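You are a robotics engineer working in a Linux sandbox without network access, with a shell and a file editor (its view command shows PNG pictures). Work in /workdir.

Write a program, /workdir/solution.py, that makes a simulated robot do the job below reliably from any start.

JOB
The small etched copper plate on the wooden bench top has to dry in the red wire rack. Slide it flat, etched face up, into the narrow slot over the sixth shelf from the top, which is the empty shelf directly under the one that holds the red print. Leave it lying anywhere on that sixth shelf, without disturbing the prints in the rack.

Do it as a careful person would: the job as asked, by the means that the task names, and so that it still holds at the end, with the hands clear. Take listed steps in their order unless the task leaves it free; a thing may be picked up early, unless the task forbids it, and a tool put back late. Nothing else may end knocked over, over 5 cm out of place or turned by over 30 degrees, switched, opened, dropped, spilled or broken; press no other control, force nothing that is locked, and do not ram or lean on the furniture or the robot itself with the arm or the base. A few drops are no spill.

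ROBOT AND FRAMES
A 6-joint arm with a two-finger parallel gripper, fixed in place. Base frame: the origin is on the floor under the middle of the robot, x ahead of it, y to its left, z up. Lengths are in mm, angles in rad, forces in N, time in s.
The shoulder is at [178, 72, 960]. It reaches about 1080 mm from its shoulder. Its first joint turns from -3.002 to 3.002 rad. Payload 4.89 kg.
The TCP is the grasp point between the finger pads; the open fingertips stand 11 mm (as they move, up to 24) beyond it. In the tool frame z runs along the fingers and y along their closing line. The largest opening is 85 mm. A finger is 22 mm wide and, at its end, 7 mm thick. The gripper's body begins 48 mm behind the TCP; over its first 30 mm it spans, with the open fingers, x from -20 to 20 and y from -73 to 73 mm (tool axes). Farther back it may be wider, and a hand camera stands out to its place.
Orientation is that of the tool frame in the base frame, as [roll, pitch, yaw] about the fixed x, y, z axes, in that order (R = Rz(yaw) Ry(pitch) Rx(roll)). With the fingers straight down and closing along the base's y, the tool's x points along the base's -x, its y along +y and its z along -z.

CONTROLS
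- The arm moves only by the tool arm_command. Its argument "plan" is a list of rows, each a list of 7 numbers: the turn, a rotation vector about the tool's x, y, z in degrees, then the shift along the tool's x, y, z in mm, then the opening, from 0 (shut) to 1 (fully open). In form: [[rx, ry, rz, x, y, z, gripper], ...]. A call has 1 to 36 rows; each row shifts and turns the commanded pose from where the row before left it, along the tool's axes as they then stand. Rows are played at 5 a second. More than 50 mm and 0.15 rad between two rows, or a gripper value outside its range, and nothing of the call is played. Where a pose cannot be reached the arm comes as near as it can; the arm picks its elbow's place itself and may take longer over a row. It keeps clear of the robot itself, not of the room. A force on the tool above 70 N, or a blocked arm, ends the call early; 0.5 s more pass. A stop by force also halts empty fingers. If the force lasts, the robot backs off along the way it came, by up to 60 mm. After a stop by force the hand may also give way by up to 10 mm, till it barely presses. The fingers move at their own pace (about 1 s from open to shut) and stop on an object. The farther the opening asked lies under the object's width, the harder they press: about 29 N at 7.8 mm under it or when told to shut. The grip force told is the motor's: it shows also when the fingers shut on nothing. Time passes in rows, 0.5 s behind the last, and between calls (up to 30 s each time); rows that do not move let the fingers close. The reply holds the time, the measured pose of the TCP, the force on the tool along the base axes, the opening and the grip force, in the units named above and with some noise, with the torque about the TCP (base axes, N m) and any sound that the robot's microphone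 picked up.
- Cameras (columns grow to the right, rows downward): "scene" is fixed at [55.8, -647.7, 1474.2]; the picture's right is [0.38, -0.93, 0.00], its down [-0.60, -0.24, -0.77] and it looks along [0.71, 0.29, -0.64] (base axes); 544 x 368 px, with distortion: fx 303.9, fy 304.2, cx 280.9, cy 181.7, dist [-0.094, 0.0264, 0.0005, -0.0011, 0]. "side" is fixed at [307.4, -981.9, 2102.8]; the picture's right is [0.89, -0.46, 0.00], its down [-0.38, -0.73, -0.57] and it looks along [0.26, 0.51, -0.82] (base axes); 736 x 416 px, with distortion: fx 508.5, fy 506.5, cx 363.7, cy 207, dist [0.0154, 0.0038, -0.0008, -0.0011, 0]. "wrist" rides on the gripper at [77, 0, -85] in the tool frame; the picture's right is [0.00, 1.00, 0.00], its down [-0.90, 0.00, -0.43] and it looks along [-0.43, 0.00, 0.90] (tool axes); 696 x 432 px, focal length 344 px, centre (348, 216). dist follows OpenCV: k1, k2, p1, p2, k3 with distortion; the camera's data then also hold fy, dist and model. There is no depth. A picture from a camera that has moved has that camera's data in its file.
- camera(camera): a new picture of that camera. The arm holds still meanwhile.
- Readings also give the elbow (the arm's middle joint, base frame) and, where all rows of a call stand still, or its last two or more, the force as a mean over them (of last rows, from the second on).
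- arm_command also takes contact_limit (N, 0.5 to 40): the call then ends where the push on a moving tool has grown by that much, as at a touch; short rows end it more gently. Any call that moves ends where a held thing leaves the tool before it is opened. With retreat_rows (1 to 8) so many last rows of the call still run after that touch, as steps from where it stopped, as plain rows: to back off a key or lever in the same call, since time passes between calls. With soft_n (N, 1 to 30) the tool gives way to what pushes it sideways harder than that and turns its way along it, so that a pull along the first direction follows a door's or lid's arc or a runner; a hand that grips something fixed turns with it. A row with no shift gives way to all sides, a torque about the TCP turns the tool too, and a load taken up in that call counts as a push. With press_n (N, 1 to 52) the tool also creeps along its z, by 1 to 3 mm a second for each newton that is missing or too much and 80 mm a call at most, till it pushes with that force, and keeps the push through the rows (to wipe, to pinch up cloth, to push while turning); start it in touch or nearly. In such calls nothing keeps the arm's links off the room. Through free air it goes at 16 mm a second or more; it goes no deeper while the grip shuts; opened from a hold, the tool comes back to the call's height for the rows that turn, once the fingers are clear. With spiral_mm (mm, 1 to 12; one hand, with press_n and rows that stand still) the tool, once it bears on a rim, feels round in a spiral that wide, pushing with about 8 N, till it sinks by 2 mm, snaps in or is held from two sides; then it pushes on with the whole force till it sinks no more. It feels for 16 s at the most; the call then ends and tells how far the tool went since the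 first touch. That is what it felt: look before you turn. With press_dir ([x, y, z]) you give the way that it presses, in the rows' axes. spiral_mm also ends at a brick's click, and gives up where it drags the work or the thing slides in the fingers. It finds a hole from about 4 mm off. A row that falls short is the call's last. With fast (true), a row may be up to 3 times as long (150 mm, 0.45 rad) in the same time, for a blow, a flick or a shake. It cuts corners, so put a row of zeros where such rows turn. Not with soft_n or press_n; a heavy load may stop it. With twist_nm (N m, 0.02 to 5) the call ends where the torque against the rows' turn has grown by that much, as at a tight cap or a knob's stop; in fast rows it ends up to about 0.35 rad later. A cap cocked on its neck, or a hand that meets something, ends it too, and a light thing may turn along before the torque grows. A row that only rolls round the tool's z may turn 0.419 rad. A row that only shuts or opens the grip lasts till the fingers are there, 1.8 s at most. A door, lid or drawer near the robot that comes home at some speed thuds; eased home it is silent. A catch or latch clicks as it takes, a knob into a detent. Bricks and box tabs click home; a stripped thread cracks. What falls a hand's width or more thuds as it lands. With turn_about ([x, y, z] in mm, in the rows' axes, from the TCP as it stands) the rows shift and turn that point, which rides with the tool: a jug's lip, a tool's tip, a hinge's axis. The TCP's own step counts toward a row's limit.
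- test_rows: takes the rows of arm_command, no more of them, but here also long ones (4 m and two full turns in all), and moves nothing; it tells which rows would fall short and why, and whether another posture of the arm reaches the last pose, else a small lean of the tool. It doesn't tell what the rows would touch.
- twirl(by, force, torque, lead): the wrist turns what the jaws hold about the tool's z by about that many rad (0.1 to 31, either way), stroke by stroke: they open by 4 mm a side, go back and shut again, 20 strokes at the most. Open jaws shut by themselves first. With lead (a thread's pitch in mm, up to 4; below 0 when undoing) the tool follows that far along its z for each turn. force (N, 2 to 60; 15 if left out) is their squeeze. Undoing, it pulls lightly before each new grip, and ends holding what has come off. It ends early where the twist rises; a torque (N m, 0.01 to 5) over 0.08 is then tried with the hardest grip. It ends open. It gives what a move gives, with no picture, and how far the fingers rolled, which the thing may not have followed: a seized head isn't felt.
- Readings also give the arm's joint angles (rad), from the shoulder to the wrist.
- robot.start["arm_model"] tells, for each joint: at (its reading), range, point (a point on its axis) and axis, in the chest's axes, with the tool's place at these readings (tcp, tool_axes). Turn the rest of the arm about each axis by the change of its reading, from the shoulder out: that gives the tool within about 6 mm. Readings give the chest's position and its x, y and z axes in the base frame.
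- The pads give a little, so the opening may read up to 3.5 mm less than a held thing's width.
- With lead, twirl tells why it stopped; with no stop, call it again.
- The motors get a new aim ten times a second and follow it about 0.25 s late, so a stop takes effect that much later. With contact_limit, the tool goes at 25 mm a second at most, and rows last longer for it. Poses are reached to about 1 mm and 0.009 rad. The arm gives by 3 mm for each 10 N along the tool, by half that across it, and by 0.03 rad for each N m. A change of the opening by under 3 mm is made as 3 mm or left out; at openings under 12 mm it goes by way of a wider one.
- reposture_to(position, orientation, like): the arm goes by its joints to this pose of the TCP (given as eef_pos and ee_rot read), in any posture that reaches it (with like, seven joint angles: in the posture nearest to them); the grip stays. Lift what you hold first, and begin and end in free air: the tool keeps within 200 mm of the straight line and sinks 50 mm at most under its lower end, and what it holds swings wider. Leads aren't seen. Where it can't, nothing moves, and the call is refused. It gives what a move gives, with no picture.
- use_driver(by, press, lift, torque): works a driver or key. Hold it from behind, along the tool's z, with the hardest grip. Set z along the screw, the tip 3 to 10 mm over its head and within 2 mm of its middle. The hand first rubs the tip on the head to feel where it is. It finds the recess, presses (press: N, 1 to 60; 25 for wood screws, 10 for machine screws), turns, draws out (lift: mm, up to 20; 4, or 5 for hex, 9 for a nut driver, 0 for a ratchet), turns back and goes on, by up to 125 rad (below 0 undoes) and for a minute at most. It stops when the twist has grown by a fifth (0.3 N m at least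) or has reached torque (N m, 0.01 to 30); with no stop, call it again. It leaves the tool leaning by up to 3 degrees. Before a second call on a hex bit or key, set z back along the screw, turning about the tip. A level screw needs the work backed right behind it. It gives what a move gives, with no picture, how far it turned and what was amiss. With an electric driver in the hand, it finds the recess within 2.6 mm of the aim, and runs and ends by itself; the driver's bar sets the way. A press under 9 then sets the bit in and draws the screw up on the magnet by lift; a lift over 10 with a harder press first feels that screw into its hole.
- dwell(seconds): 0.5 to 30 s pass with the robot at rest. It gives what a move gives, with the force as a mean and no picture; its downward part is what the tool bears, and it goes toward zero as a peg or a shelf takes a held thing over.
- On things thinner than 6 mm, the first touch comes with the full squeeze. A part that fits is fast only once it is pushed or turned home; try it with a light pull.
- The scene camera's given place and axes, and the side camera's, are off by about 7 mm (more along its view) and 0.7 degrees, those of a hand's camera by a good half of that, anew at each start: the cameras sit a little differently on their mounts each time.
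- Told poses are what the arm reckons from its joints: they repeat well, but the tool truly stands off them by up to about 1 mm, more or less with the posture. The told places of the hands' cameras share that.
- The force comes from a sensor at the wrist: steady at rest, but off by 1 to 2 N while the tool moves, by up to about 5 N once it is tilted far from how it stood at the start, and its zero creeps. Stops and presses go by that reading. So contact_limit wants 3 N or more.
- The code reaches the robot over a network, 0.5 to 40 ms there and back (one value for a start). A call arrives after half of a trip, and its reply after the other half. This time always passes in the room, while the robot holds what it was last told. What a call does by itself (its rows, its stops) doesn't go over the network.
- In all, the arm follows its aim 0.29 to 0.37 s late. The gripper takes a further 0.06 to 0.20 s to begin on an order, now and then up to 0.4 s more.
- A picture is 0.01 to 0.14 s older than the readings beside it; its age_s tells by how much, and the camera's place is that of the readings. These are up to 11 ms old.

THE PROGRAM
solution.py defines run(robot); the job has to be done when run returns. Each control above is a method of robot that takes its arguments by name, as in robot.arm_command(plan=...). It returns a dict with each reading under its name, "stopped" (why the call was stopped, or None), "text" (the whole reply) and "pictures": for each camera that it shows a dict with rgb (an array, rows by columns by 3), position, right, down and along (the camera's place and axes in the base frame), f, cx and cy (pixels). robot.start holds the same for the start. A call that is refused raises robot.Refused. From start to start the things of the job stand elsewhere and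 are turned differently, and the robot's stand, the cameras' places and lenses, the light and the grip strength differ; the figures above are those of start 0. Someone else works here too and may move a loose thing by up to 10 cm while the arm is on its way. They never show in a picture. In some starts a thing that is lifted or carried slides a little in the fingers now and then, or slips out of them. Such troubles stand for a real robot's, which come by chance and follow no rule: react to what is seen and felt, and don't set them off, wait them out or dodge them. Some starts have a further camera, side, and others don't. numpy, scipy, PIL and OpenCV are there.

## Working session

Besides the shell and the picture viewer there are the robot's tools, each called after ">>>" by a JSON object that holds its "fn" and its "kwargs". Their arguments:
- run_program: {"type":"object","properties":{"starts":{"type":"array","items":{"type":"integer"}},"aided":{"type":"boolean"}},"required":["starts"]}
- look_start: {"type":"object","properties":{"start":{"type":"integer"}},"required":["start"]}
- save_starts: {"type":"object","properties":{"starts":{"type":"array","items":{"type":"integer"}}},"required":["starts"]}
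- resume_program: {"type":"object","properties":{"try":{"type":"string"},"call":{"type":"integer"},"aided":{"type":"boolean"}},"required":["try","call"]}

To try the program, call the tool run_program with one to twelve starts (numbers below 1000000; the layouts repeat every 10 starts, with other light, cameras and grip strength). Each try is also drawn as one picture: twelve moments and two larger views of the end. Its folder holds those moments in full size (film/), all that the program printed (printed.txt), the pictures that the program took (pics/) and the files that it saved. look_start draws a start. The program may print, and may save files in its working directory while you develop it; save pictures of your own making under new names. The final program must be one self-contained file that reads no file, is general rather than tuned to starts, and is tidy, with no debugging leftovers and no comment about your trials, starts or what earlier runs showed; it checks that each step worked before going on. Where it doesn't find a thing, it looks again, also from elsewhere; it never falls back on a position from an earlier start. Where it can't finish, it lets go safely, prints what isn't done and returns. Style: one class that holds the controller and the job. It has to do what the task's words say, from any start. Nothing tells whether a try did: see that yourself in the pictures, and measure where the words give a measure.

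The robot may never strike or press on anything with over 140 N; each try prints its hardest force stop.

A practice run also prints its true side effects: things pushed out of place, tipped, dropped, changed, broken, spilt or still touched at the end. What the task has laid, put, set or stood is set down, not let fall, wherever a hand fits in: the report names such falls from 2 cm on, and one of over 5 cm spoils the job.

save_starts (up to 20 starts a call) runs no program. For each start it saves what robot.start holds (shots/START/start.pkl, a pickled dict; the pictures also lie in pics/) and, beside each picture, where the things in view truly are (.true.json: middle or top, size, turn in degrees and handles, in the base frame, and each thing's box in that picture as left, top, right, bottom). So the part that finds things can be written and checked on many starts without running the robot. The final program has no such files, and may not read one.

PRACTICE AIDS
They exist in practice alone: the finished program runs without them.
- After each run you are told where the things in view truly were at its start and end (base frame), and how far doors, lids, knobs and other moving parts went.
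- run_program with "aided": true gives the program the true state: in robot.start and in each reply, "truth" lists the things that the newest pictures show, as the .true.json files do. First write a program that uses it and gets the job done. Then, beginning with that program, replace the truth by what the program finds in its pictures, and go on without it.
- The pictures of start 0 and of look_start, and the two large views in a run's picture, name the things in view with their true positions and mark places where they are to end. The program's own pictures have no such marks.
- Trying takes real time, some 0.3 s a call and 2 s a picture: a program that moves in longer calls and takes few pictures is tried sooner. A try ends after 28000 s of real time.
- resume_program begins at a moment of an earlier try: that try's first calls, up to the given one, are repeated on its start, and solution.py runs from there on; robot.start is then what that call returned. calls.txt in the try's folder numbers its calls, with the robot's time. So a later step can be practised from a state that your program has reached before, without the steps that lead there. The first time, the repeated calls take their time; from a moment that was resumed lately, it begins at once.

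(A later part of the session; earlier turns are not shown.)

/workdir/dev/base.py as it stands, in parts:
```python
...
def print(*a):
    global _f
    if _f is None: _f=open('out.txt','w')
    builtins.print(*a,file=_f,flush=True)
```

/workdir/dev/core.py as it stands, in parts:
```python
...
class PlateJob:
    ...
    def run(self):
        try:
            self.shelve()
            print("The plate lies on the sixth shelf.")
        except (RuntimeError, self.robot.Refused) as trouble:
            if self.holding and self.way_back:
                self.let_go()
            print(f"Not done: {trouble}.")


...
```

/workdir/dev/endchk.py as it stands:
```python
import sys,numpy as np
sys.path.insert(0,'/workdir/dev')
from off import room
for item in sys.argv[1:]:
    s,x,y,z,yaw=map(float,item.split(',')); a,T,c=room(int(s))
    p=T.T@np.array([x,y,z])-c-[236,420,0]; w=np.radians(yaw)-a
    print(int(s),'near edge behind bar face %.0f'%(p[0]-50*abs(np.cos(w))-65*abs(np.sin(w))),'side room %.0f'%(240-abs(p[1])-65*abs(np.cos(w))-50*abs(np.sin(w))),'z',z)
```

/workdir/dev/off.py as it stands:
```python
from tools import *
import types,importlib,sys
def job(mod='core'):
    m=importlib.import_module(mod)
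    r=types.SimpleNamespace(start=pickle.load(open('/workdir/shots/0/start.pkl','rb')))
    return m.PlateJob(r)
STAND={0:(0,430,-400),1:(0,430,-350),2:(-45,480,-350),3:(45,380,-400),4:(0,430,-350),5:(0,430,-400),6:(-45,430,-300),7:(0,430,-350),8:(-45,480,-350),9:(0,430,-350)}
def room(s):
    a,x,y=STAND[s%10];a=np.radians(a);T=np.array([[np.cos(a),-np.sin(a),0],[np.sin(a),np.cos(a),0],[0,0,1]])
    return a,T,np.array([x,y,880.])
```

View /workdir/runs/018_start107/film.png

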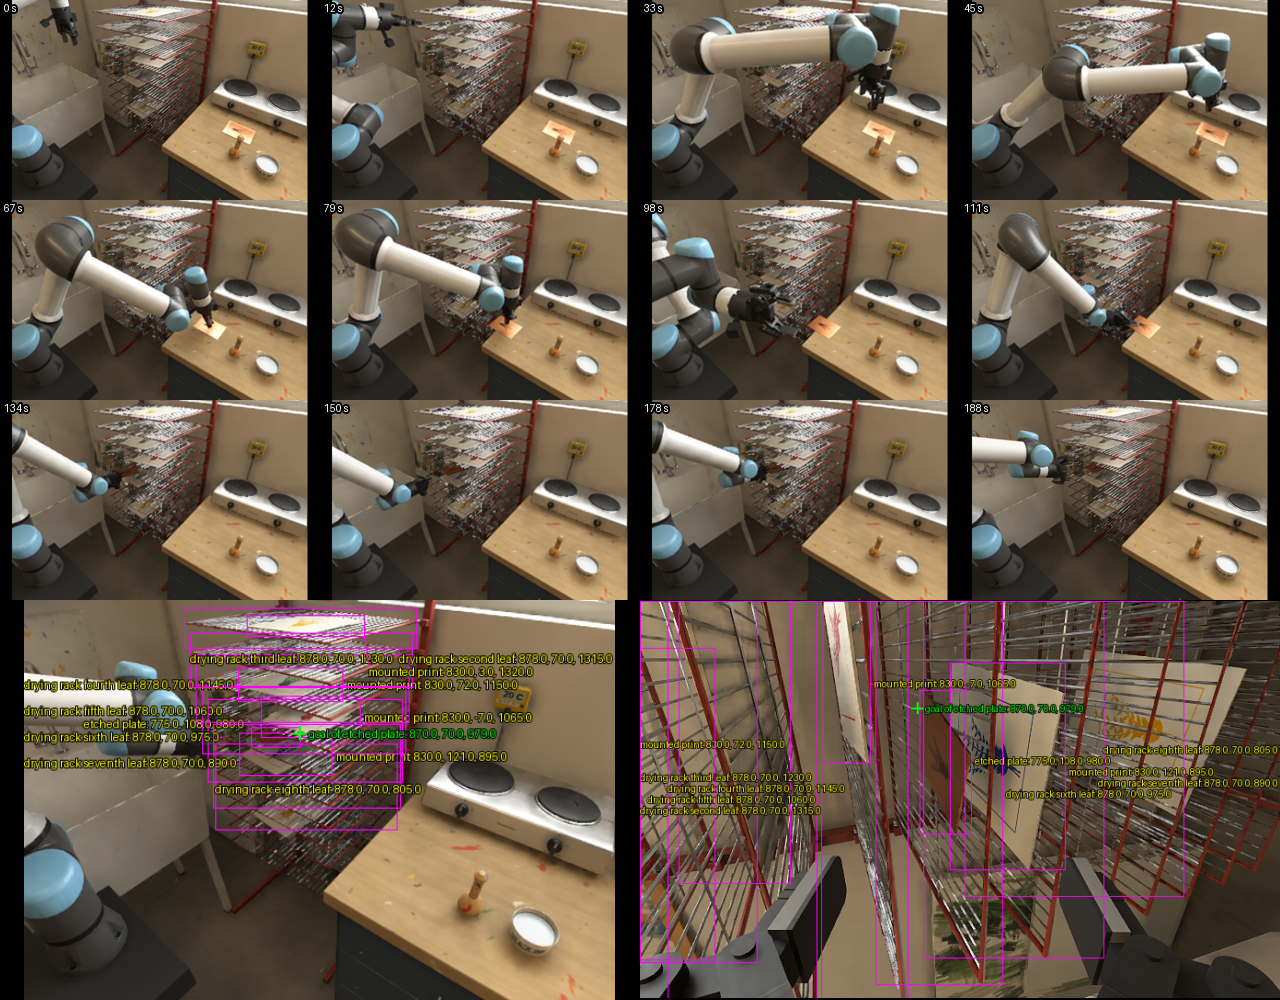

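```bash
cd /workdir; sed -n '/<< find_plate/,/>> pick_up/p' runs/018_start107/out.txt | sed 's/ T \[[^]]*\]//' | cut -c1-190
```

```text
<< find_plate {'score': 0.952, 'place': [709.977, -605.632, 878.0], 'angle': 3.12}
   bench {'score': 0.611, 'place': [433.478, -355.892, 875.0], 'angle': -0.007} 954
>> look_down [ 710.  -605.6  878. ]
36 test short: would fall short: row 1 (row 1: joint 3 at its end (1 is at the shoulder); short by 27.0 mm and 0.017 rad; no clear posture reaches the last pose from here; it 
38 arm_ 4  t 34.3 p [689.3, -583.3, 1023.5] F [0.0, 0.2, 0.5] w 85.1 0.1 q [-0.91, 0.82, 0.0, 0.77, 1.78, 1.55, -0.12]   
39 pic 11
<< plate_in {'score': 0.984, 'place': [709.02, -603.611, 878.0], 'angle': 3.12}
<< look_down {'score': 0.984, 'place': [709.02, -603.611, 878.0], 'angle': 3.12}
>> drag  
40 test short: would fall short: row 1 (row 1: joint 3 at its end (1 is at the shoulder); short by 6.0 mm and 0.035 rad; another posture of the arm reaches the last pose)
41 test short: would fall short: row 1 (row 1: joint 3 at its end (1 is at the shoulder); short by 6.0 mm and 0.087 rad; another posture of the arm reaches the last pose)
42 test short: would fall short: row 1 (row 1: joint 3 at its end (1 is at the shoulder); short by 7.0 mm and 0.14 rad; another posture of the arm reaches the last pose)
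43 test short: would fall short: row 1 (row 1: joint 3 at its end (1 is at the shoulder); short by 7.0 mm and 0.244 rad; another posture of the arm reaches the last pose)
45 arm_ 1  t 36.4 p [705.2, -600.6, 1021.1] F [-0.2, 0.4, 0.5] w 0.0 15.8 q [-0.91, 0.89, 0.0, 0.65, 1.75, 1.54, -0.15]   
46 arm_ 2  t 37.4 p [705.2, -600.6, 1021.1] F [-0.2, 0.4, 0.4] w 0.0 25.7 q [-0.91, 0.89, 0.0, 0.65, 1.75, 1.54, -0.15]   
47 arm_ 4  t 38.9 p [705.2, -600.6, 926.7] F [0.0, 0.4, 0.1] w 0.0 25.6 q [-0.91, 0.92, 0.0, 0.83, 1.95, 1.54, -0.16]   
48 arm_ 16 ['contact_limit'] t 41.2 p [705.2, -600.5, 909.0] F [-0.6, -0.3, 1.1] w 0.0 21.8 q [-0.91, 0.94, 0.0, 0.85, 1.98, 1.54, -0.16] STOP 9  
49 arm_ 1  t 42.0 p [705.3, -600.5, 913.1] F [-0.6, 0.2, 0.1] w 0.0 25.9 q [-0.91, 0.93, 0.0, 0.85, 1.98, 1.53, -0.16]   
50 arm_ 11 ['contact_limit'] t 43.3 p [705.4, -600.3, 908.7] F [-0.7, 0.0, 1.3] w 0.0 21.8 q [-0.91, 0.94, 0.0, 0.86, 1.99, 1.53, -0.16] STOP 4  
51 pic 12
52 arm_ 6  t 45.2 p [705.5, -600.1, 1032.8] F [-1.0, 0.1, 0.0] w 0.0 25.8 q [-0.91, 0.9, 0.0, 0.6, 1.7, 1.54, -0.16]   
<< drag False
>> look_down [ 709.  -603.6  878. ]
53 test short: would fall short: row 1 (row 1: joint 3 at its end (1 is at the shoulder); short by 3.0 mm and 0.052 rad; no clear posture reaches the last pose from here; it d
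55 arm_ 1  t 46.7 p [688.6, -581.9, 1023.5] F [0.2, -0.5, -0.4] w 85.1 0.1 q [-0.91, 0.8, 0.0, 0.8, 1.81, 1.55, -0.11]   
56 pic 13
<< plate_in {'score': 0.936, 'place': [735.326, -659.191, 878.0], 'angle': 3.12}
<< look_down {'score': 0.936, 'place': [735.326, -659.191, 878.0], 'angle': 3.12}
>> look_down [ 735.3 -659.2  878. ]
57 test short: would fall short: row 1 (row 1: joint 3 at its end (1 is at the shoulder); short by 47.0 mm and 0.105 rad; no clear posture reaches the last pose from here; it 
59 arm_ 2  t 48.1 p [714.7, -638.5, 1022.5] F [-0.4, 0.3, 0.2] w 85.1 0.1 q [-0.93, 1.08, 0.0, 0.3, 1.57, 1.54, -0.13]   
60 pic 14
<< plate_in {'score': 0.982, 'place': [734.348, -658.17, 878.0], 'angle': 3.12}
<< look_down {'score': 0.982, 'place': [734.348, -658.17, 878.0], 'angle': 3.12}
>> drag  
61 test short: would fall short: row 1, 2, 3, 4, 5, 6 (row 1: joint 3 at its end (1 is at the shoulder); short by 25.0 mm and 0.175 rad; another posture of the arm reaches the
62 test short: would fall short: row 1, 2, 3, 4, 5, 6 (row 1: joint 3 at its end (1 is at the shoulder); short by 25.0 mm and 0.436 rad; another posture of the arm reaches the
63 test short: would fall short: row 1, 2, 3, 4, 5, 6 (row 1: joint 3 at its end (1 is at the shoulder); short by 25.0 mm and 0.855 rad; another posture of the arm reaches the
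64 test short: would fall short: row 1, 2, 3, 4, 5, 6 (row 1: joint 3 at its end (1 is at the shoulder); short by 25.0 mm and 1.239 rad; another posture of the arm reaches the
65 test short: would fall short: row 1 (row 1: joint 3 at its end (1 is at the shoulder); short by 13.0 mm and 0.244 rad; another posture of the arm reaches the last pose)
66 test short: would fall short: row 1 (row 1: joint 3 at its end (1 is at the shoulder); short by 12.0 mm and 0.419 rad; another posture of the arm reaches the last pose)
67 test short: would fall short: row 1 (row 1: joint 3 at its end (1 is at the shoulder); short by 11.0 mm and 0.559 rad; another posture of the arm reaches the last pose)
68 test short: would fall short: row 1 (row 1: joint 3 at its end (1 is at the shoulder); short by 13.0 mm and 0.017 rad; another posture of the arm reaches the last pose)
69 test short: would fall short: row 1, 2, 3, 4, 5, 6 (row 1: joint 3 at its end (1 is at the shoulder); short by 25.0 mm and 1.309 rad; another posture of the arm reaches the
71 arm_ 2  t 50.6 p [728.4, -652.3, 1020.9] F [-0.6, 0.4, 0.5] w 0.0 26.2 q [-0.93, 0.99, 0.0, 0.53, 1.87, 1.52, -0.15]   
72 arm_ 2  t 51.6 p [728.4, -652.3, 1020.6] F [-1.0, 0.6, 0.0] w 0.0 26.2 q [-0.93, 0.99, 0.0, 0.53, 1.87, 1.52, -0.15]   
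73 arm_ 4  t 53.1 p [728.8, -652.9, 926.2] F [-0.5, 0.3, 0.4] w 0.0 26.4 q [-0.93, 1.01, 0.0, 0.73, 2.09, 1.52, -0.15]   
74 arm_ 16 ['contact_limit'] t 55.3 p [728.6, -653.0, 909.3] F [-0.1, -0.4, 0.9] w 0.0 21.8 q [-0.93, 1.02, 0.0, 0.75, 2.12, 1.52, -0.15] STOP 9  
75 arm_ 1  t 56.2 p [728.4, -652.9, 913.7] F [-0.9, 0.7, -0.1] w 0.0 25.7 q [-0.93, 1.02, 0.0, 0.75, 2.11, 1.52, -0.15]   
76 arm_ 12 ['contact_limit'] t 57.5 p [728.5, -652.7, 909.4] F [0.0, 0.5, 0.8] w 0.0 22.1 q [-0.93, 1.02, 0.0, 0.75, 2.12, 1.52, -0.15] STOP 4  
77 pic 15
78 arm_ 3 ['press_n'] t 58.8 p [728.5, -652.6, 909.3] F [-0.5, 1.6, 11.0] w 0.0 22.3 q [-0.93, 1.02, 0.0, 0.76, 2.13, 1.52, -0.15]   
79 arm_ 36 ['press_n'] t 66.6 p [643.6, -467.1, 909.6] F [1.5, -4.2, 11.7] w 0.0 21.5 q [-0.87, 0.57, 0.0, 1.59, 2.52, 1.54, -0.09]   
80 arm_ 17 ['press_n'] t 70.7 p [576.2, -367.6, 909.4] F [2.0, -4.0, 10.7] w 0.0 22.2 q [-0.84, 0.35, 0.0, 1.94, 2.65, 1.55, -0.06]   
81 arm_ 6  t 72.5 p [575.7, -367.1, 1029.1] F [-0.6, 0.1, 0.4] w 0.0 26.0 q [-0.84, 0.2, 0.0, 1.78, 2.31, 1.55, -0.06]   
<< drag True
>> look_down [ 583.4 -373.9  878. ]
83 arm_ 3  t 73.8 p [583.5, -373.8, 1023.9] F [0.0, -0.1, 0.3] w 79.1 0.0 q [-0.83, 0.35, 0.0, 1.46, 1.82, 1.57, -0.04]   
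84 arm_ 2  t 74.8 p [583.5, -373.9, 1023.6] F [0.1, -0.2, 0.3] w 85.1 0.0 q [-0.83, 0.35, 0.0, 1.46, 1.82, 1.57, -0.04]   
85 pic 16
<< plate_in {'score': 0.991, 'place': [587.849, -380.336, 878.0], 'angle': 3.06}
<< look_down {'score': 0.991, 'place': [587.849, -380.336, 878.0], 'angle': 3.06}
>> drag  [[ 587.8 -380.3  878. ]
 [ 583.4 -373.9  878. ]]
87 arm_ 2  t 76.3 p [588.3, -380.7, 1021.4] F [0.0, 0.3, -0.3] w 20.0 0.9 q [-0.83, 0.38, 0.0, 1.43, 1.81, 1.58, -0.21]   
88 arm_ 2  t 77.4 p [588.3, -380.6, 1021.1] F [-0.2, 0.4, 0.3] w 0.0 26.0 q [-0.83, 0.38, 0.0, 1.43, 1.81, 1.57, -0.21]   
89 arm_ 4  t 78.8 p [588.2, -379.9, 926.9] F [0.0, 0.0, -0.1] w 0.0 25.7 q [-0.83, 0.45, 0.0, 1.58, 2.03, 1.57, -0.21]   
90 arm_ 15 ['contact_limit'] t 81.2 p [588.1, -380.2, 907.2] F [-0.3, 0.1, 1.0] w 0.0 22.4 q [-0.83, 0.47, 0.0, 1.6, 2.08, 1.57, -0.21] STOP 9  
91 arm_ 1  t 82.1 p [588.3, -380.3, 911.3] F [-0.2, 0.0, -0.3] w 0.0 26.4 q [-0.83, 0.47, 0.0, 1.6, 2.07, 1.57, -0.21]   
92 arm_ 10 ['contact_limit'] t 83.4 p [588.2, -380.3, 907.2] F [-0.2, 0.4, 0.1] w 0.0 21.7 q [-0.83, 0.47, 0.0, 1.61, 2.08, 1.57, -0.21] STOP 4  
93 pic 17
94 arm_ 3 ['press_n'] t 84.7 p [588.3, -380.4, 907.1] F [-1.8, 2.5, 12.7] w 0.0 22.2 q [-0.83, 0.48, 0.0, 1.6, 2.07, 1.56, -0.21]   
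95 arm_ 3 ['press_n'] t 86.0 p [582.9, -373.5, 907.1] F [2.5, -3.3, 11.6] w 0.0 22.3 q [-0.83, 0.45, 0.0, 1.63, 2.09, 1.57, -0.21]   
96 arm_ 5  t 87.6 p [581.8, -371.8, 1026.2] F [0.3, 0.3, -1.1] w 0.0 25.7 q [-0.83, 0.35, 0.0, 1.45, 1.8, 1.57, -0.2]   
<< drag True
>> look_down [ 583.4 -373.9  878. ]
98 arm_ 2  t 88.7 p [583.7, -374.3, 1023.4] F [-0.2, -0.4, -0.4] w 52.0 0.1 q [-0.83, 0.36, 0.0, 1.45, 1.8, 1.57, -0.04]   
99 arm_ 2  t 89.7 p [583.7, -374.4, 1023.4] F [0.3, -0.4, -0.3] w 85.1 0.0 q [-0.83, 0.36, 0.0, 1.45, 1.8, 1.57, -0.04]   
100 pic 18
<< plate_in {'score': 0.989, 'place': [584.243, -375.541, 878.0], 'angle': 3.045}
<< look_down {'score': 0.989, 'place': [584.243, -375.541, 878.0], 'angle': 3.045}
>> pick_up 
```

```bash
cd /workdir; python - <<'E'
p='dev/core.py'; s=open(p).read()
a='print(f"Not done: {trouble}.")'
assert s.count(a)==1
s=s.replace(a,'print(f"Not done: the plate is not put away on the sixth shelf, as {trouble}.")')
open(p,'w').write(s)
E
cp dev/core.py solution.py; python - <<'E'
import ast,re
s=open('/workdir/solution.py').read(); t=ast.parse(s)
names=[n.name for n in ast.walk(t) if isinstance(n,ast.FunctionDef)]+re.findall(r'^    ([A-Z_]+) =',s,re.M)
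print([n for n in names if len(re.findall(r'\b'+n+r'\b',s))<2])
print(max(map(len,s.split('\n'))),len(s.split('\n')), re.findall(r'open\(|truth|pickle|print\(',s))
E
```

```text
['__init__']
117 786 ['print(', 'print(']
```

>>> {"fn": "run_program", "kwargs": {"starts": [1210,2321,3432,4543,5654,6765,7876,8987,9098,10109], "aided": false}}

```text
start 1210: the program ran to its end; ended at 149 s after 104 calls; force stops 0; side effects: none; picture: runs/019_start1210/film.png
truly, at the start (base frame, mm): etched plate middle [517.0, -641.0, 881.0], turned 64.0 degrees; drying rack sixth leaf top top [870.0, 20.0, 979.0], turned -90.0 degrees; mounted print middle [830.0, 22.0, 1150.0], turned -87.0 degrees; mounted print middle [830.0, -47.0, 1320.0], turned -88.0 degrees; mounted print middle [830.0, -57.0, 1065.0], turned -83.0 degrees; drying rack third leaf middle [878.0, 20.0, 1230.0], turned to -0.0 degrees (shut 0.0, open 40.0); drying rack fourth leaf middle [878.0, 20.0, 1145.0], turned to -0.0 degrees (shut 0.0, open 40.0); drying rack second leaf middle [878.0, 20.0, 1315.0], turned to -0.0 degrees (shut 0.0, open 40.0); drying rack fifth leaf middle [878.0, 20.0, 1060.0], turned to -0.0 degrees (shut 0.0, open 40.0); drying rack first leaf middle [878.0, 20.0, 1400.0], turned to -0.0 degrees (shut 0.0, open 40.0)
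truly, at the end (base frame, mm): etched plate middle [772.0, 64.0, 980.0], turned 140.0 degrees; drying rack sixth leaf top top [870.0, 20.0, 979.0], turned -90.0 degrees; mounted print middle [830.0, -57.0, 1065.0], turned -83.0 degrees; mounted print middle [830.0, 22.0, 1150.0], turned -87.0 degrees; mounted print middle [830.0, 71.0, 895.0], turned -96.0 degrees; drying rack fifth leaf middle [878.0, 20.0, 1060.0], turned to -0.0 degrees (shut 0.0, open 40.0); drying rack sixth leaf middle [878.0, 20.0, 975.0], turned to -0.0 degrees (shut 0.0, open 40.0); drying rack fourth leaf middle [878.0, 20.0, 1145.0], turned to -0.0 degrees (shut 0.0, open 40.0); drying rack seventh leaf middle [878.0, 20.0, 890.0], turned to -0.0 degrees (shut 0.0, open 40.0); drying rack third leaf middle [878.0, 20.0, 1230.0], turned to -0.0 degrees (shut 0.0, open 40.0); mounted print middle [830.0, -47.0, 1320.0], turned -88.0 degrees; drying rack eighth leaf middle [878.0, 20.0, 805.0], turned to -0.0 degrees (shut 0.0, open 40.0); drying rack second leaf middle [878.0, 20.0, 1315.0], turned to -0.0 degrees (shut 0.0, open 40.0)
truly, parts that move: drying rack third leaf turns from 0 (shut) to 40 (open) degrees: -0 at the start, -0 to -0 on the way, -0 at the end; drying rack fourth leaf turns from 0 (shut) to 40 (open) degrees: -0 at the start, -0 to -0 on the way, -0 at the end; drying rack second leaf turns from 0 (shut) to 40 (open) degrees: -0 at the start, -0 to -0 on the way, -0 at the end; drying rack fifth leaf turns from 0 (shut) to 40 (open) degrees: -0 at the start, -0 to -0 on the way, -0 at the end; drying rack first leaf turns from 0 (shut) to 40 (open) degrees: -0 at the start, -0 to -0 on the way, -0 at the end; drying rack sixth leaf turns from 0 (shut) to 40 (open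) degrees: -0 at the start, -0 to -0 on the way, -0 at the end; left hot plate heat dial turns from 210 (shut) to 0 (open) degrees: 210 at the start, 210 to 210 on the way, 210 at the end; right hot plate heat dial turns from 210 (shut) to 0 (open) degrees: 210 at the start, 210 to 210 on the way, 210 at the end
The plate lies on the sixth shelf.

start 2321: the program ran to its end; ended at 167 s after 131 calls; force stops 0; side effects: none; picture: runs/019_start2321/film.png
truly, at the start (base frame, mm): etched plate middle [609.0, -605.0, 881.0], turned 96.0 degrees; drying rack sixth leaf top top [870.0, 70.0, 979.0], turned -90.0 degrees
truly, at the end (base frame, mm): etched plate middle [753.0, 110.0, 980.0], turned 174.0 degrees; drying rack sixth leaf top top [870.0, 70.0, 979.0], turned -90.0 degrees; mounted print middle [830.0, -6.0, 1065.0], turned -83.0 degrees; mounted print middle [830.0, 72.0, 1150.0], turned -87.0 degrees; mounted print middle [830.0, 121.0, 895.0], turned -96.0 degrees; drying rack fifth leaf middle [878.0, 70.0, 1060.0], turned to -0.0 degrees (shut 0.0, open 40.0); drying rack sixth leaf middle [878.0, 70.0, 975.0], turned to -0.0 degrees (shut 0.0, open 40.0); drying rack fourth leaf middle [878.0, 70.0, 1145.0], turned to -0.0 degrees (shut 0.0, open 40.0); drying rack seventh leaf middle [878.0, 70.0, 890.0], turned to -0.0 degrees (shut 0.0, open 40.0); drying rack third leaf middle [878.0, 70.0, 1230.0], turned to -0.0 degrees (shut 0.0, open 40.0); mounted print middle [830.0, 4.0, 1320.0], turned -88.0 degrees; drying rack eighth leaf middle [878.0, 70.0, 805.0], turned to -0.0 degrees (shut 0.0, open 40.0); drying rack second leaf middle [878.0, 70.0, 1315.0], turned to -0.0 degrees (shut 0.0, open 40.0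)
truly, parts that move: drying rack fourth leaf turns from 0 (shut) to 40 (open) degrees: -0 at the start, -0 to -0 on the way, -0 at the end; drying rack third leaf turns from 0 (shut) to 40 (open) degrees: -0 at the start, -0 to -0 on the way, -0 at the end; drying rack fifth leaf turns from 0 (shut) to 40 (open) degrees: -0 at the start, -0 to -0 on the way, -0 at the end; drying rack sixth leaf turns from 0 (shut) to 40 (open) degrees: -0 at the start, -0 to -0 on the way, -0 at the end; drying rack second leaf turns from 0 (shut) to 40 (open) degrees: -0 at the start, -0 to -0 on the way, -0 at the end; drying rack first leaf turns from 0 (shut) to 40 (open) degrees: -0 at the start, -0 to -0 on the way, -0 at the end; left hot plate heat dial turns from 210 (shut) to 0 (open) degrees: 210 at the start, 210 to 210 on the way, 210 at the end; right hot plate heat dial turns from 210 (shut) to 0 (open) degrees: 210 at the start, 210 to 210 on the way, 210 at the end
The plate lies on the sixth shelf.

start 3432: the program ran to its end; ended at 137 s after 108 calls; force stops 0; side effects: none; picture: runs/019_start3432/film.png
truly, at the start (base frame, mm): etched plate middle [172.0, -854.0, 881.0], turned -46.0 degrees; drying rack sixth leaf top top [700.0, -601.0, 979.0], turned -135.0 degrees; mounted print middle [624.0, -620.0, 1320.0], turned -133.0 degrees
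truly, at the end (base frame, mm): etched plate middle [649.0, -497.0, 980.0], turned 31.0 degrees; drying rack sixth leaf top top [700.0, -601.0, 979.0], turned -135.0 degrees; mounted print middle [617.0, -627.0, 1065.0], turned -128.0 degrees; mounted print middle [673.0, -572.0, 1150.0], turned -132.0 degrees; mounted print middle [708.0, -537.0, 895.0], turned -141.0 degrees; drying rack fifth leaf middle [706.0, -607.0, 1060.0], turned to -0.0 degrees (shut 0.0, open 40.0); drying rack sixth leaf middle [706.0, -607.0, 975.0], turned to -0.0 degrees (shut 0.0, open 40.0); drying rack fourth leaf middle [706.0, -607.0, 1145.0], turned to -0.0 degrees (shut 0.0, open 40.0); drying rack seventh leaf middle [706.0, -607.0, 890.0], turned to -0.0 degrees (shut 0.0, open 40.0); drying rack third leaf middle [706.0, -607.0, 1230.0], turned to -0.0 degrees (shut 0.0, open 40.0); mounted print middle [624.0, -620.0, 1320.0], turned -133.0 degrees; drying rack eighth leaf middle [706.0, -607.0, 805.0], turned to -0.0 degrees (shut 0.0, open 40.0); drying rack second leaf middle [706.0, -607.0, 1315.0], turned to -0.0 degrees (shut 0.0, open 40.0)
truly, parts that move: left hot plate heat dial turns from 210 (shut) to 0 (open) degrees: 210 at the start, 210 to 210 on the way, 210 at the end; right hot plate heat dial turns from 210 (shut) to 0 (open) degrees: 210 at the start, 210 to 210 on the way, 210 at the end; print bench proofs drawer slides from 0 (shut) to 466 (open) mm: 0 at the start, 0 to 0 on the way, 0 at the end; print bench mount card drawer slides from 0 (shut) to 466 (open) mm: 0 at the start, 0 to 0 on the way, 0 at the end; drying rack third leaf turns from 0 (shut) to 40 (open) degrees: -0 at the start, -0 to -0 on the way, -0 at the end; drying rack fourth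 leaf turns from 0 (shut) to 40 (open) degrees: -0 at the start, -0 to -0 on the way, -0 at the end; drying rack second leaf turns from 0 (shut) to 40 (open) degrees: -0 at the start, -0 to -0 on the way, -0 at the end; drying rack fifth leaf turns from 0 (shut) to 40 (open) degrees: -0 at the start, -0 to -0 on the way, -0 at the end
The plate lies on the sixth shelf.

start 4543: the program ran to its end; ended at 180 s after 133 calls; force stops 0; side effects: none; picture: runs/019_start4543/film.png
truly, at the start (base frame, mm): etched plate middle [789.0, -148.0, 881.0], turned -173.0 degrees; mounted print middle [585.0, 519.0, 1320.0], turned -43.0 degrees; mounted print middle [536.0, 567.0, 1150.0], turned -42.0 degrees; mounted print middle [592.0, 512.0, 1065.0], turned -38.0 degrees; drying rack third leaf middle [571.0, 600.0, 1230.0], turned to -0.0 degrees (shut 0.0, open 40.0); drying rack second leaf middle [571.0, 600.0, 1315.0], turned to -0.0 degrees (shut 0.0, open 40.0); drying rack fourth leaf middle [571.0, 600.0, 1145.0], turned to -0.0 degrees (shut 0.0, open 40.0); drying rack first leaf middle [571.0, 600.0, 1400.0], turned to -0.0 degrees (shut 0.0, open 40.0); drying rack fifth leaf middle [571.0, 600.0, 1060.0], turned to -0.0 degrees (shut 0.0, open 40.0)
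truly, at the end (base frame, mm): etched plate middle [472.0, 548.0, 980.0], turned -111.0 degrees; drying rack sixth leaf top top [566.0, 594.0, 979.0], turned -45.0 degrees; mounted print middle [592.0, 512.0, 1065.0], turned -38.0 degrees; mounted print middle [536.0, 567.0, 1150.0], turned -42.0 degrees; mounted print middle [501.0, 602.0, 895.0], turned -51.0 degrees; drying rack fifth leaf middle [571.0, 600.0, 1060.0], turned to -0.0 degrees (shut 0.0, open 40.0); drying rack sixth leaf middle [571.0, 600.0, 975.0], turned to -0.0 degrees (shut 0.0, open 40.0); drying rack fourth leaf middle [571.0, 600.0, 1145.0], turned to -0.0 degrees (shut 0.0, open 40.0); drying rack seventh leaf middle [571.0, 600.0, 890.0], turned to -0.0 degrees (shut 0.0, open 40.0); drying rack third leaf middle [571.0, 600.0, 1230.0], turned to -0.0 degrees (shut 0.0, open 40.0); mounted print middle [585.0, 519.0, 1320.0], turned -43.0 degrees; drying rack eighth leaf middle [571.0, 600.0, 805.0], turned to -0.0 degrees (shut 0.0, open 40.0); drying rack second leaf middle [571.0, 600.0, 1315.0], turned to -0.0 degrees (shut 0.0, open 40.0)
truly, parts that move: drying rack third leaf turns from 0 (shut) to 40 (open) degrees: -0 at the start, -0 to -0 on the way, -0 at the end; drying rack second leaf turns from 0 (shut) to 40 (open) degrees: -0 at the start, -0 to -0 on the way, -0 at the end; drying rack fourth leaf turns from 0 (shut) to 40 (open) degrees: -0 at the start, -0 to -0 on the way, -0 at the end; drying rack first leaf turns from 0 (shut) to 40 (open) degrees: -0 at the start, -0 to -0 on the way, -0 at the end; drying rack fifth leaf turns from 0 (shut) to 40 (open) degrees: -0 at the start, -0 to -0 on the way, -0 at the end; drying rack sixth leaf turns from 0 (shut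) to 40 (open) degrees: -0 at the start, -0 to -0 on the way, -0 at the end; left hot plate heat dial turns from 210 (shut) to 0 (open) degrees: 210 at the start, 210 to 210 on the way, 210 at the end; right hot plate heat dial turns from 210 (shut) to 0 (open) degrees: 210 at the start, 210 to 210 on the way, 210 at the end
The plate lies on the sixth shelf.

start 5654: the program ran to its end; ended at 160 s after 124 calls; force stops 0; side effects: none; picture: runs/019_start5654/film.png
truly, at the start (base frame, mm): etched plate middle [524.0, -688.0, 881.0], turned -173.0 degrees; drying rack sixth leaf top top [870.0, 70.0, 979.0], turned -90.0 degrees; mounted print middle [830.0, 72.0, 1150.0], turned -87.0 degrees; mounted print middle [830.0, -6.0, 1065.0], turned -83.0 degrees; mounted print middle [830.0, 4.0, 1320.0], turned -88.0 degrees; drying rack fourth leaf middle [878.0, 70.0, 1145.0], turned to -0.0 degrees (shut 0.0, open 40.0); drying rack third leaf middle [878.0, 70.0, 1230.0], turned to -0.0 degrees (shut 0.0, open 40.0); drying rack fifth leaf middle [878.0, 70.0, 1060.0], turned to -0.0 degrees (shut 0.0, open 40.0); drying rack second leaf middle [878.0, 70.0, 1315.0], turned to -0.0 degrees (shut 0.0, open 40.0); drying rack sixth leaf middle [878.0, 70.0, 975.0], turned to -0.0 degrees (shut 0.0, open 40.0); mounted print middle [830.0, 121.0, 895.0], turned -96.0 degrees; drying rack first leaf middle [878.0, 70.0, 1400.0], turned to -0.0 degrees (shut 0.0, open 40.0); drying rack seventh leaf middle [878.0, 70.0, 890.0], turned to -0.0 degrees (shut 0.0, open 40.0)
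truly, at the end (base frame, mm): etched plate middle [759.0, 118.0, 980.0], turned -94.0 degrees; drying rack sixth leaf top top [870.0, 70.0, 979.0], turned -90.0 degrees; mounted print middle [830.0, -6.0, 1065.0], turned -83.0 degrees; mounted print middle [830.0, 72.0, 1150.0], turned -87.0 degrees; mounted print middle [830.0, 121.0, 895.0], turned -96.0 degrees; drying rack fifth leaf middle [878.0, 70.0, 1060.0], turned to -0.0 degrees (shut 0.0, open 40.0); drying rack sixth leaf middle [878.0, 70.0, 975.0], turned to -0.0 degrees (shut 0.0, open 40.0); drying rack fourth leaf middle [878.0, 70.0, 1145.0], turned to -0.0 degrees (shut 0.0, open 40.0); drying rack seventh leaf middle [878.0, 70.0, 890.0], turned to -0.0 degrees (shut 0.0, open 40.0); drying rack third leaf middle [878.0, 70.0, 1230.0], turned to -0.0 degrees (shut 0.0, open 40.0); mounted print middle [830.0, 4.0, 1320.0], turned -88.0 degrees; drying rack eighth leaf middle [878.0, 70.0, 805.0], turned to -0.0 degrees (shut 0.0, open 40.0); drying rack second leaf middle [878.0, 70.0, 1315.0], turned to -0.0 degrees (shut 0.0, open 40.0)
truly, parts that move: drying rack fourth leaf turns from 0 (shut) to 40 (open) degrees: -0 at the start, -0 to -0 on the way, -0 at the end; drying rack third leaf turns from 0 (shut) to 40 (open) degrees: -0 at the start, -0 to -0 on the way, -0 at the end; drying rack fifth leaf turns from 0 (shut) to 40 (open) degrees: -0 at the start, -0 to -0 on the way, -0 at the end; drying rack second leaf turns from 0 (shut) to 40 (open) degrees: -0 at the start, -0 to -0 on the way, -0 at the end; drying rack sixth leaf turns from 0 (shut) to 40 (open) degrees: -0 at the start, -0 to -0 on the way, -0 at the end; drying rack first leaf turns from 0 (shut) to 40 (open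) degrees: -0 at the start, -0 to -0 on the way, -0 at the end; drying rack seventh leaf turns from 0 (shut) to 40 (open) degrees: -0 at the start, -0 to -0 on the way, -0 at the end; left hot plate heat dial turns from 210 (shut) to 0 (open) degrees: 210 at the start, 210 to 210 on the way, 210 at the end
The plate lies on the sixth shelf.

start 6765: the program ran to its end; ended at 193 s after 151 calls; force stops 0; side effects: none; picture: runs/019_start6765/film.png
truly, at the start (base frame, mm): etched plate middle [566.0, -555.0, 881.0], turned -118.0 degrees; drying rack sixth leaf top top [870.0, 20.0, 979.0], turned -90.0 degrees
truly, at the end (base frame, mm): etched plate middle [769.0, 49.0, 980.0], turned -38.0 degrees; drying rack sixth leaf top top [870.0, 20.0, 979.0], turned -90.0 degrees; mounted print middle [830.0, 22.0, 1150.0], turned -87.0 degrees; mounted print middle [830.0, -56.0, 1065.0], turned -83.0 degrees; drying rack fifth leaf middle [878.0, 20.0, 1060.0], turned to -0.0 degrees (shut 0.0, open 40.0); mounted print middle [830.0, 71.0, 895.0], turned -96.0 degrees; drying rack fourth leaf middle [878.0, 20.0, 1145.0], turned to -0.0 degrees (shut 0.0, open 40.0); drying rack sixth leaf middle [878.0, 20.0, 975.0], turned to -0.0 degrees (shut 0.0, open 40.0); drying rack third leaf middle [878.0, 20.0, 1230.0], turned to -0.0 degrees (shut 0.0, open 40.0); drying rack seventh leaf middle [878.0, 20.0, 890.0], turned to -0.0 degrees (shut 0.0, open 40.0); mounted print middle [830.0, -46.0, 1320.0], turned -88.0 degrees; drying rack second leaf middle [878.0, 20.0, 1315.0], turned to -0.0 degrees (shut 0.0, open 40.0); drying rack eighth leaf middle [878.0, 20.0, 805.0], turned to -0.0 degrees (shut 0.0, open 40.0)
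truly, parts that move: drying rack fourth leaf turns from 0 (shut) to 40 (open) degrees: -0 at the start, -0 to -0 on the way, -0 at the end; drying rack third leaf turns from 0 (shut) to 40 (open) degrees: -0 at the start, -0 to -0 on the way, -0 at the end; drying rack fifth leaf turns from 0 (shut) to 40 (open) degrees: -0 at the start, -0 to -0 on the way, -0 at the end; drying rack sixth leaf turns from 0 (shut) to 40 (open) degrees: -0 at the start, -0 to -0 on the way, -0 at the end; drying rack second leaf turns from 0 (shut) to 40 (open) degrees: -0 at the start, -0 to -0 on the way, -0 at the end; drying rack first leaf turns from 0 (shut) to 40 (open) degrees: -0 at the start, -0 to -0 on the way, -0 at the end; left hot plate heat dial turns from 210 (shut) to 0 (open) degrees: 210 at the start, 210 to 210 on the way, 210 at the end; right hot plate heat dial turns from 210 (shut) to 0 (open) degrees: 210 at the start, 210 to 210 on the way, 210 at the end
The plate lies on the sixth shelf.

start 7876: the program ran to its end; ended at 141 s after 106 calls; force stops 0; side effects: none; picture: runs/019_start7876/film.png
truly, at the start (base frame, mm): etched plate middle [49.0, -747.0, 881.0], turned -103.0 degrees
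truly, at the end (base frame, mm): etched plate middle [635.0, -418.0, 980.0], turned -42.0 degrees; drying rack sixth leaf top top [700.0, -530.0, 979.0], turned -135.0 degrees; mounted print middle [618.0, -556.0, 1065.0], turned -128.0 degrees; mounted print middle [673.0, -501.0, 1150.0], turned -132.0 degrees; mounted print middle [708.0, -466.0, 895.0], turned -141.0 degrees; drying rack fifth leaf middle [706.0, -536.0, 1060.0], turned to -0.0 degrees (shut 0.0, open 40.0); drying rack sixth leaf middle [706.0, -536.0, 975.0], turned to -0.0 degrees (shut 0.0, open 40.0); drying rack fourth leaf middle [706.0, -536.0, 1145.0], turned to -0.0 degrees (shut 0.0, open 40.0); drying rack seventh leaf middle [706.0, -536.0, 890.0], turned to -0.0 degrees (shut 0.0, open 40.0); drying rack third leaf middle [706.0, -536.0, 1230.0], turned to -0.0 degrees (shut 0.0, open 40.0); mounted print middle [625.0, -549.0, 1320.0], turned -133.0 degrees; drying rack eighth leaf middle [706.0, -536.0, 805.0], turned to -0.0 degrees (shut 0.0, open 40.0); drying rack second leaf middle [706.0, -536.0, 1315.0], turned to -0.0 degrees (shut 0.0, open 40.0)
truly, parts that move: drying rack fourth leaf turns from 0 (shut) to 40 (open) degrees: -0 at the start, -0 to -0 on the way, -0 at the end; drying rack fifth leaf turns from 0 (shut) to 40 (open) degrees: -0 at the start, -0 to -0 on the way, -0 at the end; drying rack third leaf turns from 0 (shut) to 40 (open) degrees: -0 at the start, -0 to -0 on the way, -0 at the end; drying rack second leaf turns from 0 (shut) to 40 (open) degrees: -0 at the start, -0 to -0 on the way, -0 at the end; drying rack first leaf turns from 0 (shut) to 40 (open) degrees: -0 at the start, -0 to -0 on the way, -0 at the end; left hot plate heat dial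 turns from 210 (shut) to 0 (open) degrees: 210 at the start, 210 to 210 on the way, 210 at the end; right hot plate heat dial turns from 210 (shut) to 0 (open) degrees: 210 at the start, 210 to 210 on the way, 210 at the end; drying rack sixth leaf turns from 0 (shut) to 40 (open) degrees: -0 at the start, -0 to -0 on the way, -0 at the end
The plate lies on the sixth shelf.

start 8987: the program ran to its end; ended at 159 s after 130 calls; force stops 0; side effects: none; picture: runs/019_start8987/film.png
truly, at the start (base frame, mm): etched plate middle [708.0, -597.0, 881.0], turned 179.0 degrees; drying rack sixth leaf top top [870.0, 70.0, 979.0], turned -90.0 degrees; mounted print middle [830.0, 4.0, 1320.0], turned -88.0 degrees; mounted print middle [830.0, -6.0, 1065.0], turned -83.0 degrees; mounted print middle [830.0, 72.0, 1150.0], turned -87.0 degrees
truly, at the end (base frame, mm): etched plate middle [761.0, 114.0, 980.0], turned -101.0 degrees; drying rack sixth leaf top top [870.0, 70.0, 979.0], turned -90.0 degrees; mounted print middle [830.0, -6.0, 1065.0], turned -83.0 degrees; mounted print middle [830.0, 72.0, 1150.0], turned -87.0 degrees; mounted print middle [830.0, 121.0, 895.0], turned -96.0 degrees; drying rack fifth leaf middle [878.0, 70.0, 1060.0], turned to -0.0 degrees (shut 0.0, open 40.0); drying rack sixth leaf middle [878.0, 70.0, 975.0], turned to -0.0 degrees (shut 0.0, open 40.0); drying rack fourth leaf middle [878.0, 70.0, 1145.0], turned to -0.0 degrees (shut 0.0, open 40.0); drying rack seventh leaf middle [878.0, 70.0, 890.0], turned to -0.0 degrees (shut 0.0, open 40.0); drying rack third leaf middle [878.0, 70.0, 1230.0], turned to -0.0 degrees (shut 0.0, open 40.0); mounted print middle [830.0, 4.0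, 1320.0], turned -88.0 degrees; drying rack eighth leaf middle [878.0, 70.0, 805.0], turned to -0.0 degrees (shut 0.0, open 40.0); drying rack second leaf middle [878.0, 70.0, 1315.0], turned to -0.0 degrees (shut 0.0, open 40.0)
truly, parts that move: drying rack fourth leaf turns from 0 (shut) to 40 (open) degrees: -0 at the start, -0 to -0 on the way, -0 at the end; drying rack third leaf turns from 0 (shut) to 40 (open) degrees: -0 at the start, -0 to -0 on the way, -0 at the end; drying rack fifth leaf turns from 0 (shut) to 40 (open) degrees: -0 at the start, -0 to -0 on the way, -0 at the end; drying rack sixth leaf turns from 0 (shut) to 40 (open) degrees: -0 at the start, -0 to -0 on the way, -0 at the end; drying rack second leaf turns from 0 (shut) to 40 (open) degrees: -0 at the start, -0 to -0 on the way, -0 at the end; drying rack first leaf turns from 0 (shut) to 40 (open) degrees: -0 at the start, -0 to -0 on the way, -0 at the end; left hot plate heat dial turns from 210 (shut) to 0 (open) degrees: 210 at the start, 210 to 210 on the way, 210 at the end; right hot plate heat dial turns from 210 (shut) to 0 (open) degrees: 210 at the start, 210 to 210 on the way, 210 at the end
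The plate lies on the sixth shelf.

start 9098: the program ran to its end; ended at 159 s after 118 calls; force stops 0; side effects: none; picture: runs/019_start9098/film.png
truly, at the start (base frame, mm): etched plate middle [10.0, -847.0, 881.0], turned -133.0 degrees; drying rack sixth leaf top top [700.0, -601.0, 979.0], turned -135.0 degrees
truly, at the end (base frame, mm): etched plate middle [645.0, -490.0, 980.0], turned -52.0 degrees; drying rack sixth leaf top top [700.0, -601.0, 979.0], turned -135.0 degrees; mounted print middle [617.0, -627.0, 1065.0], turned -128.0 degrees; mounted print middle [673.0, -572.0, 1150.0], turned -132.0 degrees; mounted print middle [708.0, -537.0, 895.0], turned -141.0 degrees; drying rack fifth leaf middle [706.0, -607.0, 1060.0], turned to -0.0 degrees (shut 0.0, open 40.0); drying rack sixth leaf middle [706.0, -607.0, 975.0], turned to -0.0 degrees (shut 0.0, open 40.0); drying rack fourth leaf middle [706.0, -607.0, 1145.0], turned to -0.0 degrees (shut 0.0, open 40.0); drying rack seventh leaf middle [706.0, -607.0, 890.0], turned to -0.0 degrees (shut 0.0, open 40.0); drying rack third leaf middle [706.0, -607.0, 1230.0], turned to -0.0 degrees (shut 0.0, open 40.0); mounted print middle [624.0, -620.0, 1320.0], turned -133.0 degrees; drying rack eighth leaf middle [706.0, -607.0, 805.0], turned to -0.0 degrees (shut 0.0, open 40.0); drying rack second leaf middle [706.0, -607.0, 1315.0], turned to -0.0 degrees (shut 0.0, open 40.0)
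truly, parts that move: left hot plate heat dial turns from 210 (shut) to 0 (open) degrees: 210 at the start, 210 to 210 on the way, 210 at the end; right hot plate heat dial turns from 210 (shut) to 0 (open) degrees: 210 at the start, 210 to 210 on the way, 210 at the end; print bench proofs drawer slides from 0 (shut) to 466 (open) mm: 0 at the start, 0 to 0 on the way, 0 at the end; brayer roller turns from 0 (shut) to 360 (open) degrees: -0.5 at the start, -0.5 to -0.5 on the way, -0.5 at the end; print bench mount card drawer slides from 0 (shut) to 466 (open) mm: 0 at the start, 0 to 0 on the way, 0 at the end; drying rack third leaf turns from 0 (shut) to 40 (open) degrees: -0 at the start, -0 to -0 on the way, -0 at the end; drying rack fourth leaf turns from 0 (shut) to 40 (open) degrees: -0 at the start, -0 to -0 on the way, -0 at the end; drying rack second leaf turns from 0 (shut) to 40 (open) degrees: -0 at the start, -0 to -0 on the way, -0 at the end
The plate lies on the sixth shelf.

start 10109: the program ran to its end; ended at 133 s after 104 calls; force stops 0; side effects: none; picture: runs/019_start10109/film.png
truly, at the start (base frame, mm): etched plate middle [622.0, -414.0, 881.0], turned -168.0 degrees
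truly, at the end (base frame, mm): etched plate middle [758.0, 116.0, 980.0], turned -90.0 degrees; drying rack sixth leaf top top [870.0, 70.0, 979.0], turned -90.0 degrees; mounted print middle [830.0, -6.0, 1065.0], turned -83.0 degrees; mounted print middle [830.0, 72.0, 1150.0], turned -87.0 degrees; mounted print middle [830.0, 121.0, 895.0], turned -96.0 degrees; drying rack fifth leaf middle [878.0, 70.0, 1060.0], turned to -0.0 degrees (shut 0.0, open 40.0); drying rack sixth leaf middle [878.0, 70.0, 975.0], turned to -0.0 degrees (shut 0.0, open 40.0); drying rack fourth leaf middle [878.0, 70.0, 1145.0], turned to -0.0 degrees (shut 0.0, open 40.0); drying rack seventh leaf middle [878.0, 70.0, 890.0], turned to -0.0 degrees (shut 0.0, open 40.0); drying rack third leaf middle [878.0, 70.0, 1230.0], turned to -0.0 degrees (shut 0.0, open 40.0); mounted print middle [830.0, 4.0, 1320.0], turned -88.0 degrees; drying rack eighth leaf middle [878.0, 70.0, 805.0], turned to -0.0 degrees (shut 0.0, open 40.0); drying rack second leaf middle [878.0, 70.0, 1315.0], turned to -0.0 degrees (shut 0.0, open 40.0)
truly, parts that move: drying rack fourth leaf turns from 0 (shut) to 40 (open) degrees: -0 at the start, -0 to -0 on the way, -0 at the end; drying rack third leaf turns from 0 (shut) to 40 (open) degrees: -0 at the start, -0 to -0 on the way, -0 at the end; drying rack fifth leaf turns from 0 (shut) to 40 (open) degrees: -0 at the start, -0 to -0 on the way, -0 at the end; drying rack sixth leaf turns from 0 (shut) to 40 (open) degrees: -0 at the start, -0 to -0 on the way, -0 at the end; drying rack second leaf turns from 0 (shut) to 40 (open) degrees: -0 at the start, -0 to -0 on the way, -0 at the end; drying rack first leaf turns from 0 (shut) to 40 (open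) degrees: -0 at the start, -0 to -0 on the way, -0 at the end; left hot plate heat dial turns from 210 (shut) to 0 (open) degrees: 210 at the start, 210 to 210 on the way, 210 at the end; right hot plate heat dial turns from 210 (shut) to 0 (open) degrees: 210 at the start, 210 to 210 on the way, 210 at the end
The plate lies on the sixth shelf.
```

```bash
cd /workdir; python dev/endchk.py 1210,772,64,980,140 2321,753,110,980,174 3432,649,-497,980,31 4543,472,548,980,-111 5654,759,118,980,-94 6765,769,49,980,-38 7876,635,-418,980,-42 8987,761,114,980,-101 9098,645,-490,980,-52 10109,758,116,980,-90; ls runs/019_start6765 runs/019_start6765/film; head -c 1500 runs/019_start6765/calls.txt
```

```text
1210 near edge behind bar face 26 side room 114 z 980.0
2321 near edge behind bar face 30 side room 130 z 980.0
3432 near edge behind bar face 19 side room 138 z 980.0
4543 near edge behind bar face 33 side room 127 z 980.0
5654 near edge behind bar face 25 side room 138 z 980.0
6765 near edge behind bar face 24 side room 129 z 980.0
7876 near edge behind bar face 25 side room 139 z 980.0
8987 near edge behind bar face 22 side room 135 z 980.0
9098 near edge behind bar face 29 side room 130 z 980.0
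10109 near edge behind bar face 27 side room 144 z 980.0
runs/019_start6765:
calls.txt
film
film.png
pics
printed.txt
solution.py

runs/019_start6765/film:
00_0s.png
01_12s.png
02_33s.png
03_45s.png
04_70s.png
05_82s.png
06_100s.png
07_113s.png
08_132s.png
09_148s.png
10_175s.png
11_193s.png
1 0.1 s test_rows
2 2.1 s arm_command
3 2.1 s camera
4 2.2 s test_rows
5 4.5 s arm_command
6 4.5 s camera
7 4.5 s test_rows
8 6.8 s arm_command
9 6.8 s camera
10 6.8 s test_rows
11 9.1 s arm_command
12 9.1 s camera
13 9.2 s test_rows
14 10.4 s arm_command
15 10.4 s camera
16 10.5 s test_rows
17 11.7 s arm_command
18 11.8 s camera
19 11.8 s test_rows
20 13.9 s arm_command
21 14.8 s test_rows
22 17.4 s arm_command
23 17.4 s camera
24 17.6 s test_rows
25 19.3 s arm_command
26 19.3 s camera
27 19.4 s test_rows
28 20.8 s arm_command
29 20.8 s camera
30 20.9 s test_rows
31 22.7 s arm_command
32 22.8 s camera
33 22.8 s test_rows
34 24.3 s arm_command
35 24.3 s camera
36 33.3 s test_rows
37 34.3 s arm_command
38 34.4 s camera
39 35.0 s test_rows
40 36.5 s arm_command
41 37.6 s arm_command
42 39.0 s arm_command
43 42.4 s arm_command
44 43.3 s arm_command
45 44.5 s arm_command
46 44.5 s camera
47 46.4 s arm_command
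48 46.5 s test_rows
49 48.0 s arm_command
50 48.0 s camera
51 48.3 s test_rows
52 50.0 s arm_command
53 50.0 s camera
54 50.0 s test_rows
55 51.5 s arm_command
56 51.5 s camera
57 51.6 s test_rows
58 53.4 s arm_command
59 53.5 s camera
60 53.5 s test_rows
61 55.0 s arm_command
62 55.0 s camera
63 64.0 s test_rows
64 65.3 s arm_command
65 65.3 s camera
66 65.9 s test_rows
67 67.5 s arm_command
68 68.5 s arm_command
69 70.0 s arm_command
70 73.3 s arm_command
71 74.2 s arm_command
72 75.4 s arm_command
73 75.4 s camera
74 76.7 s arm_command
75 82.2 s arm_command
76 84.0 s arm_
```

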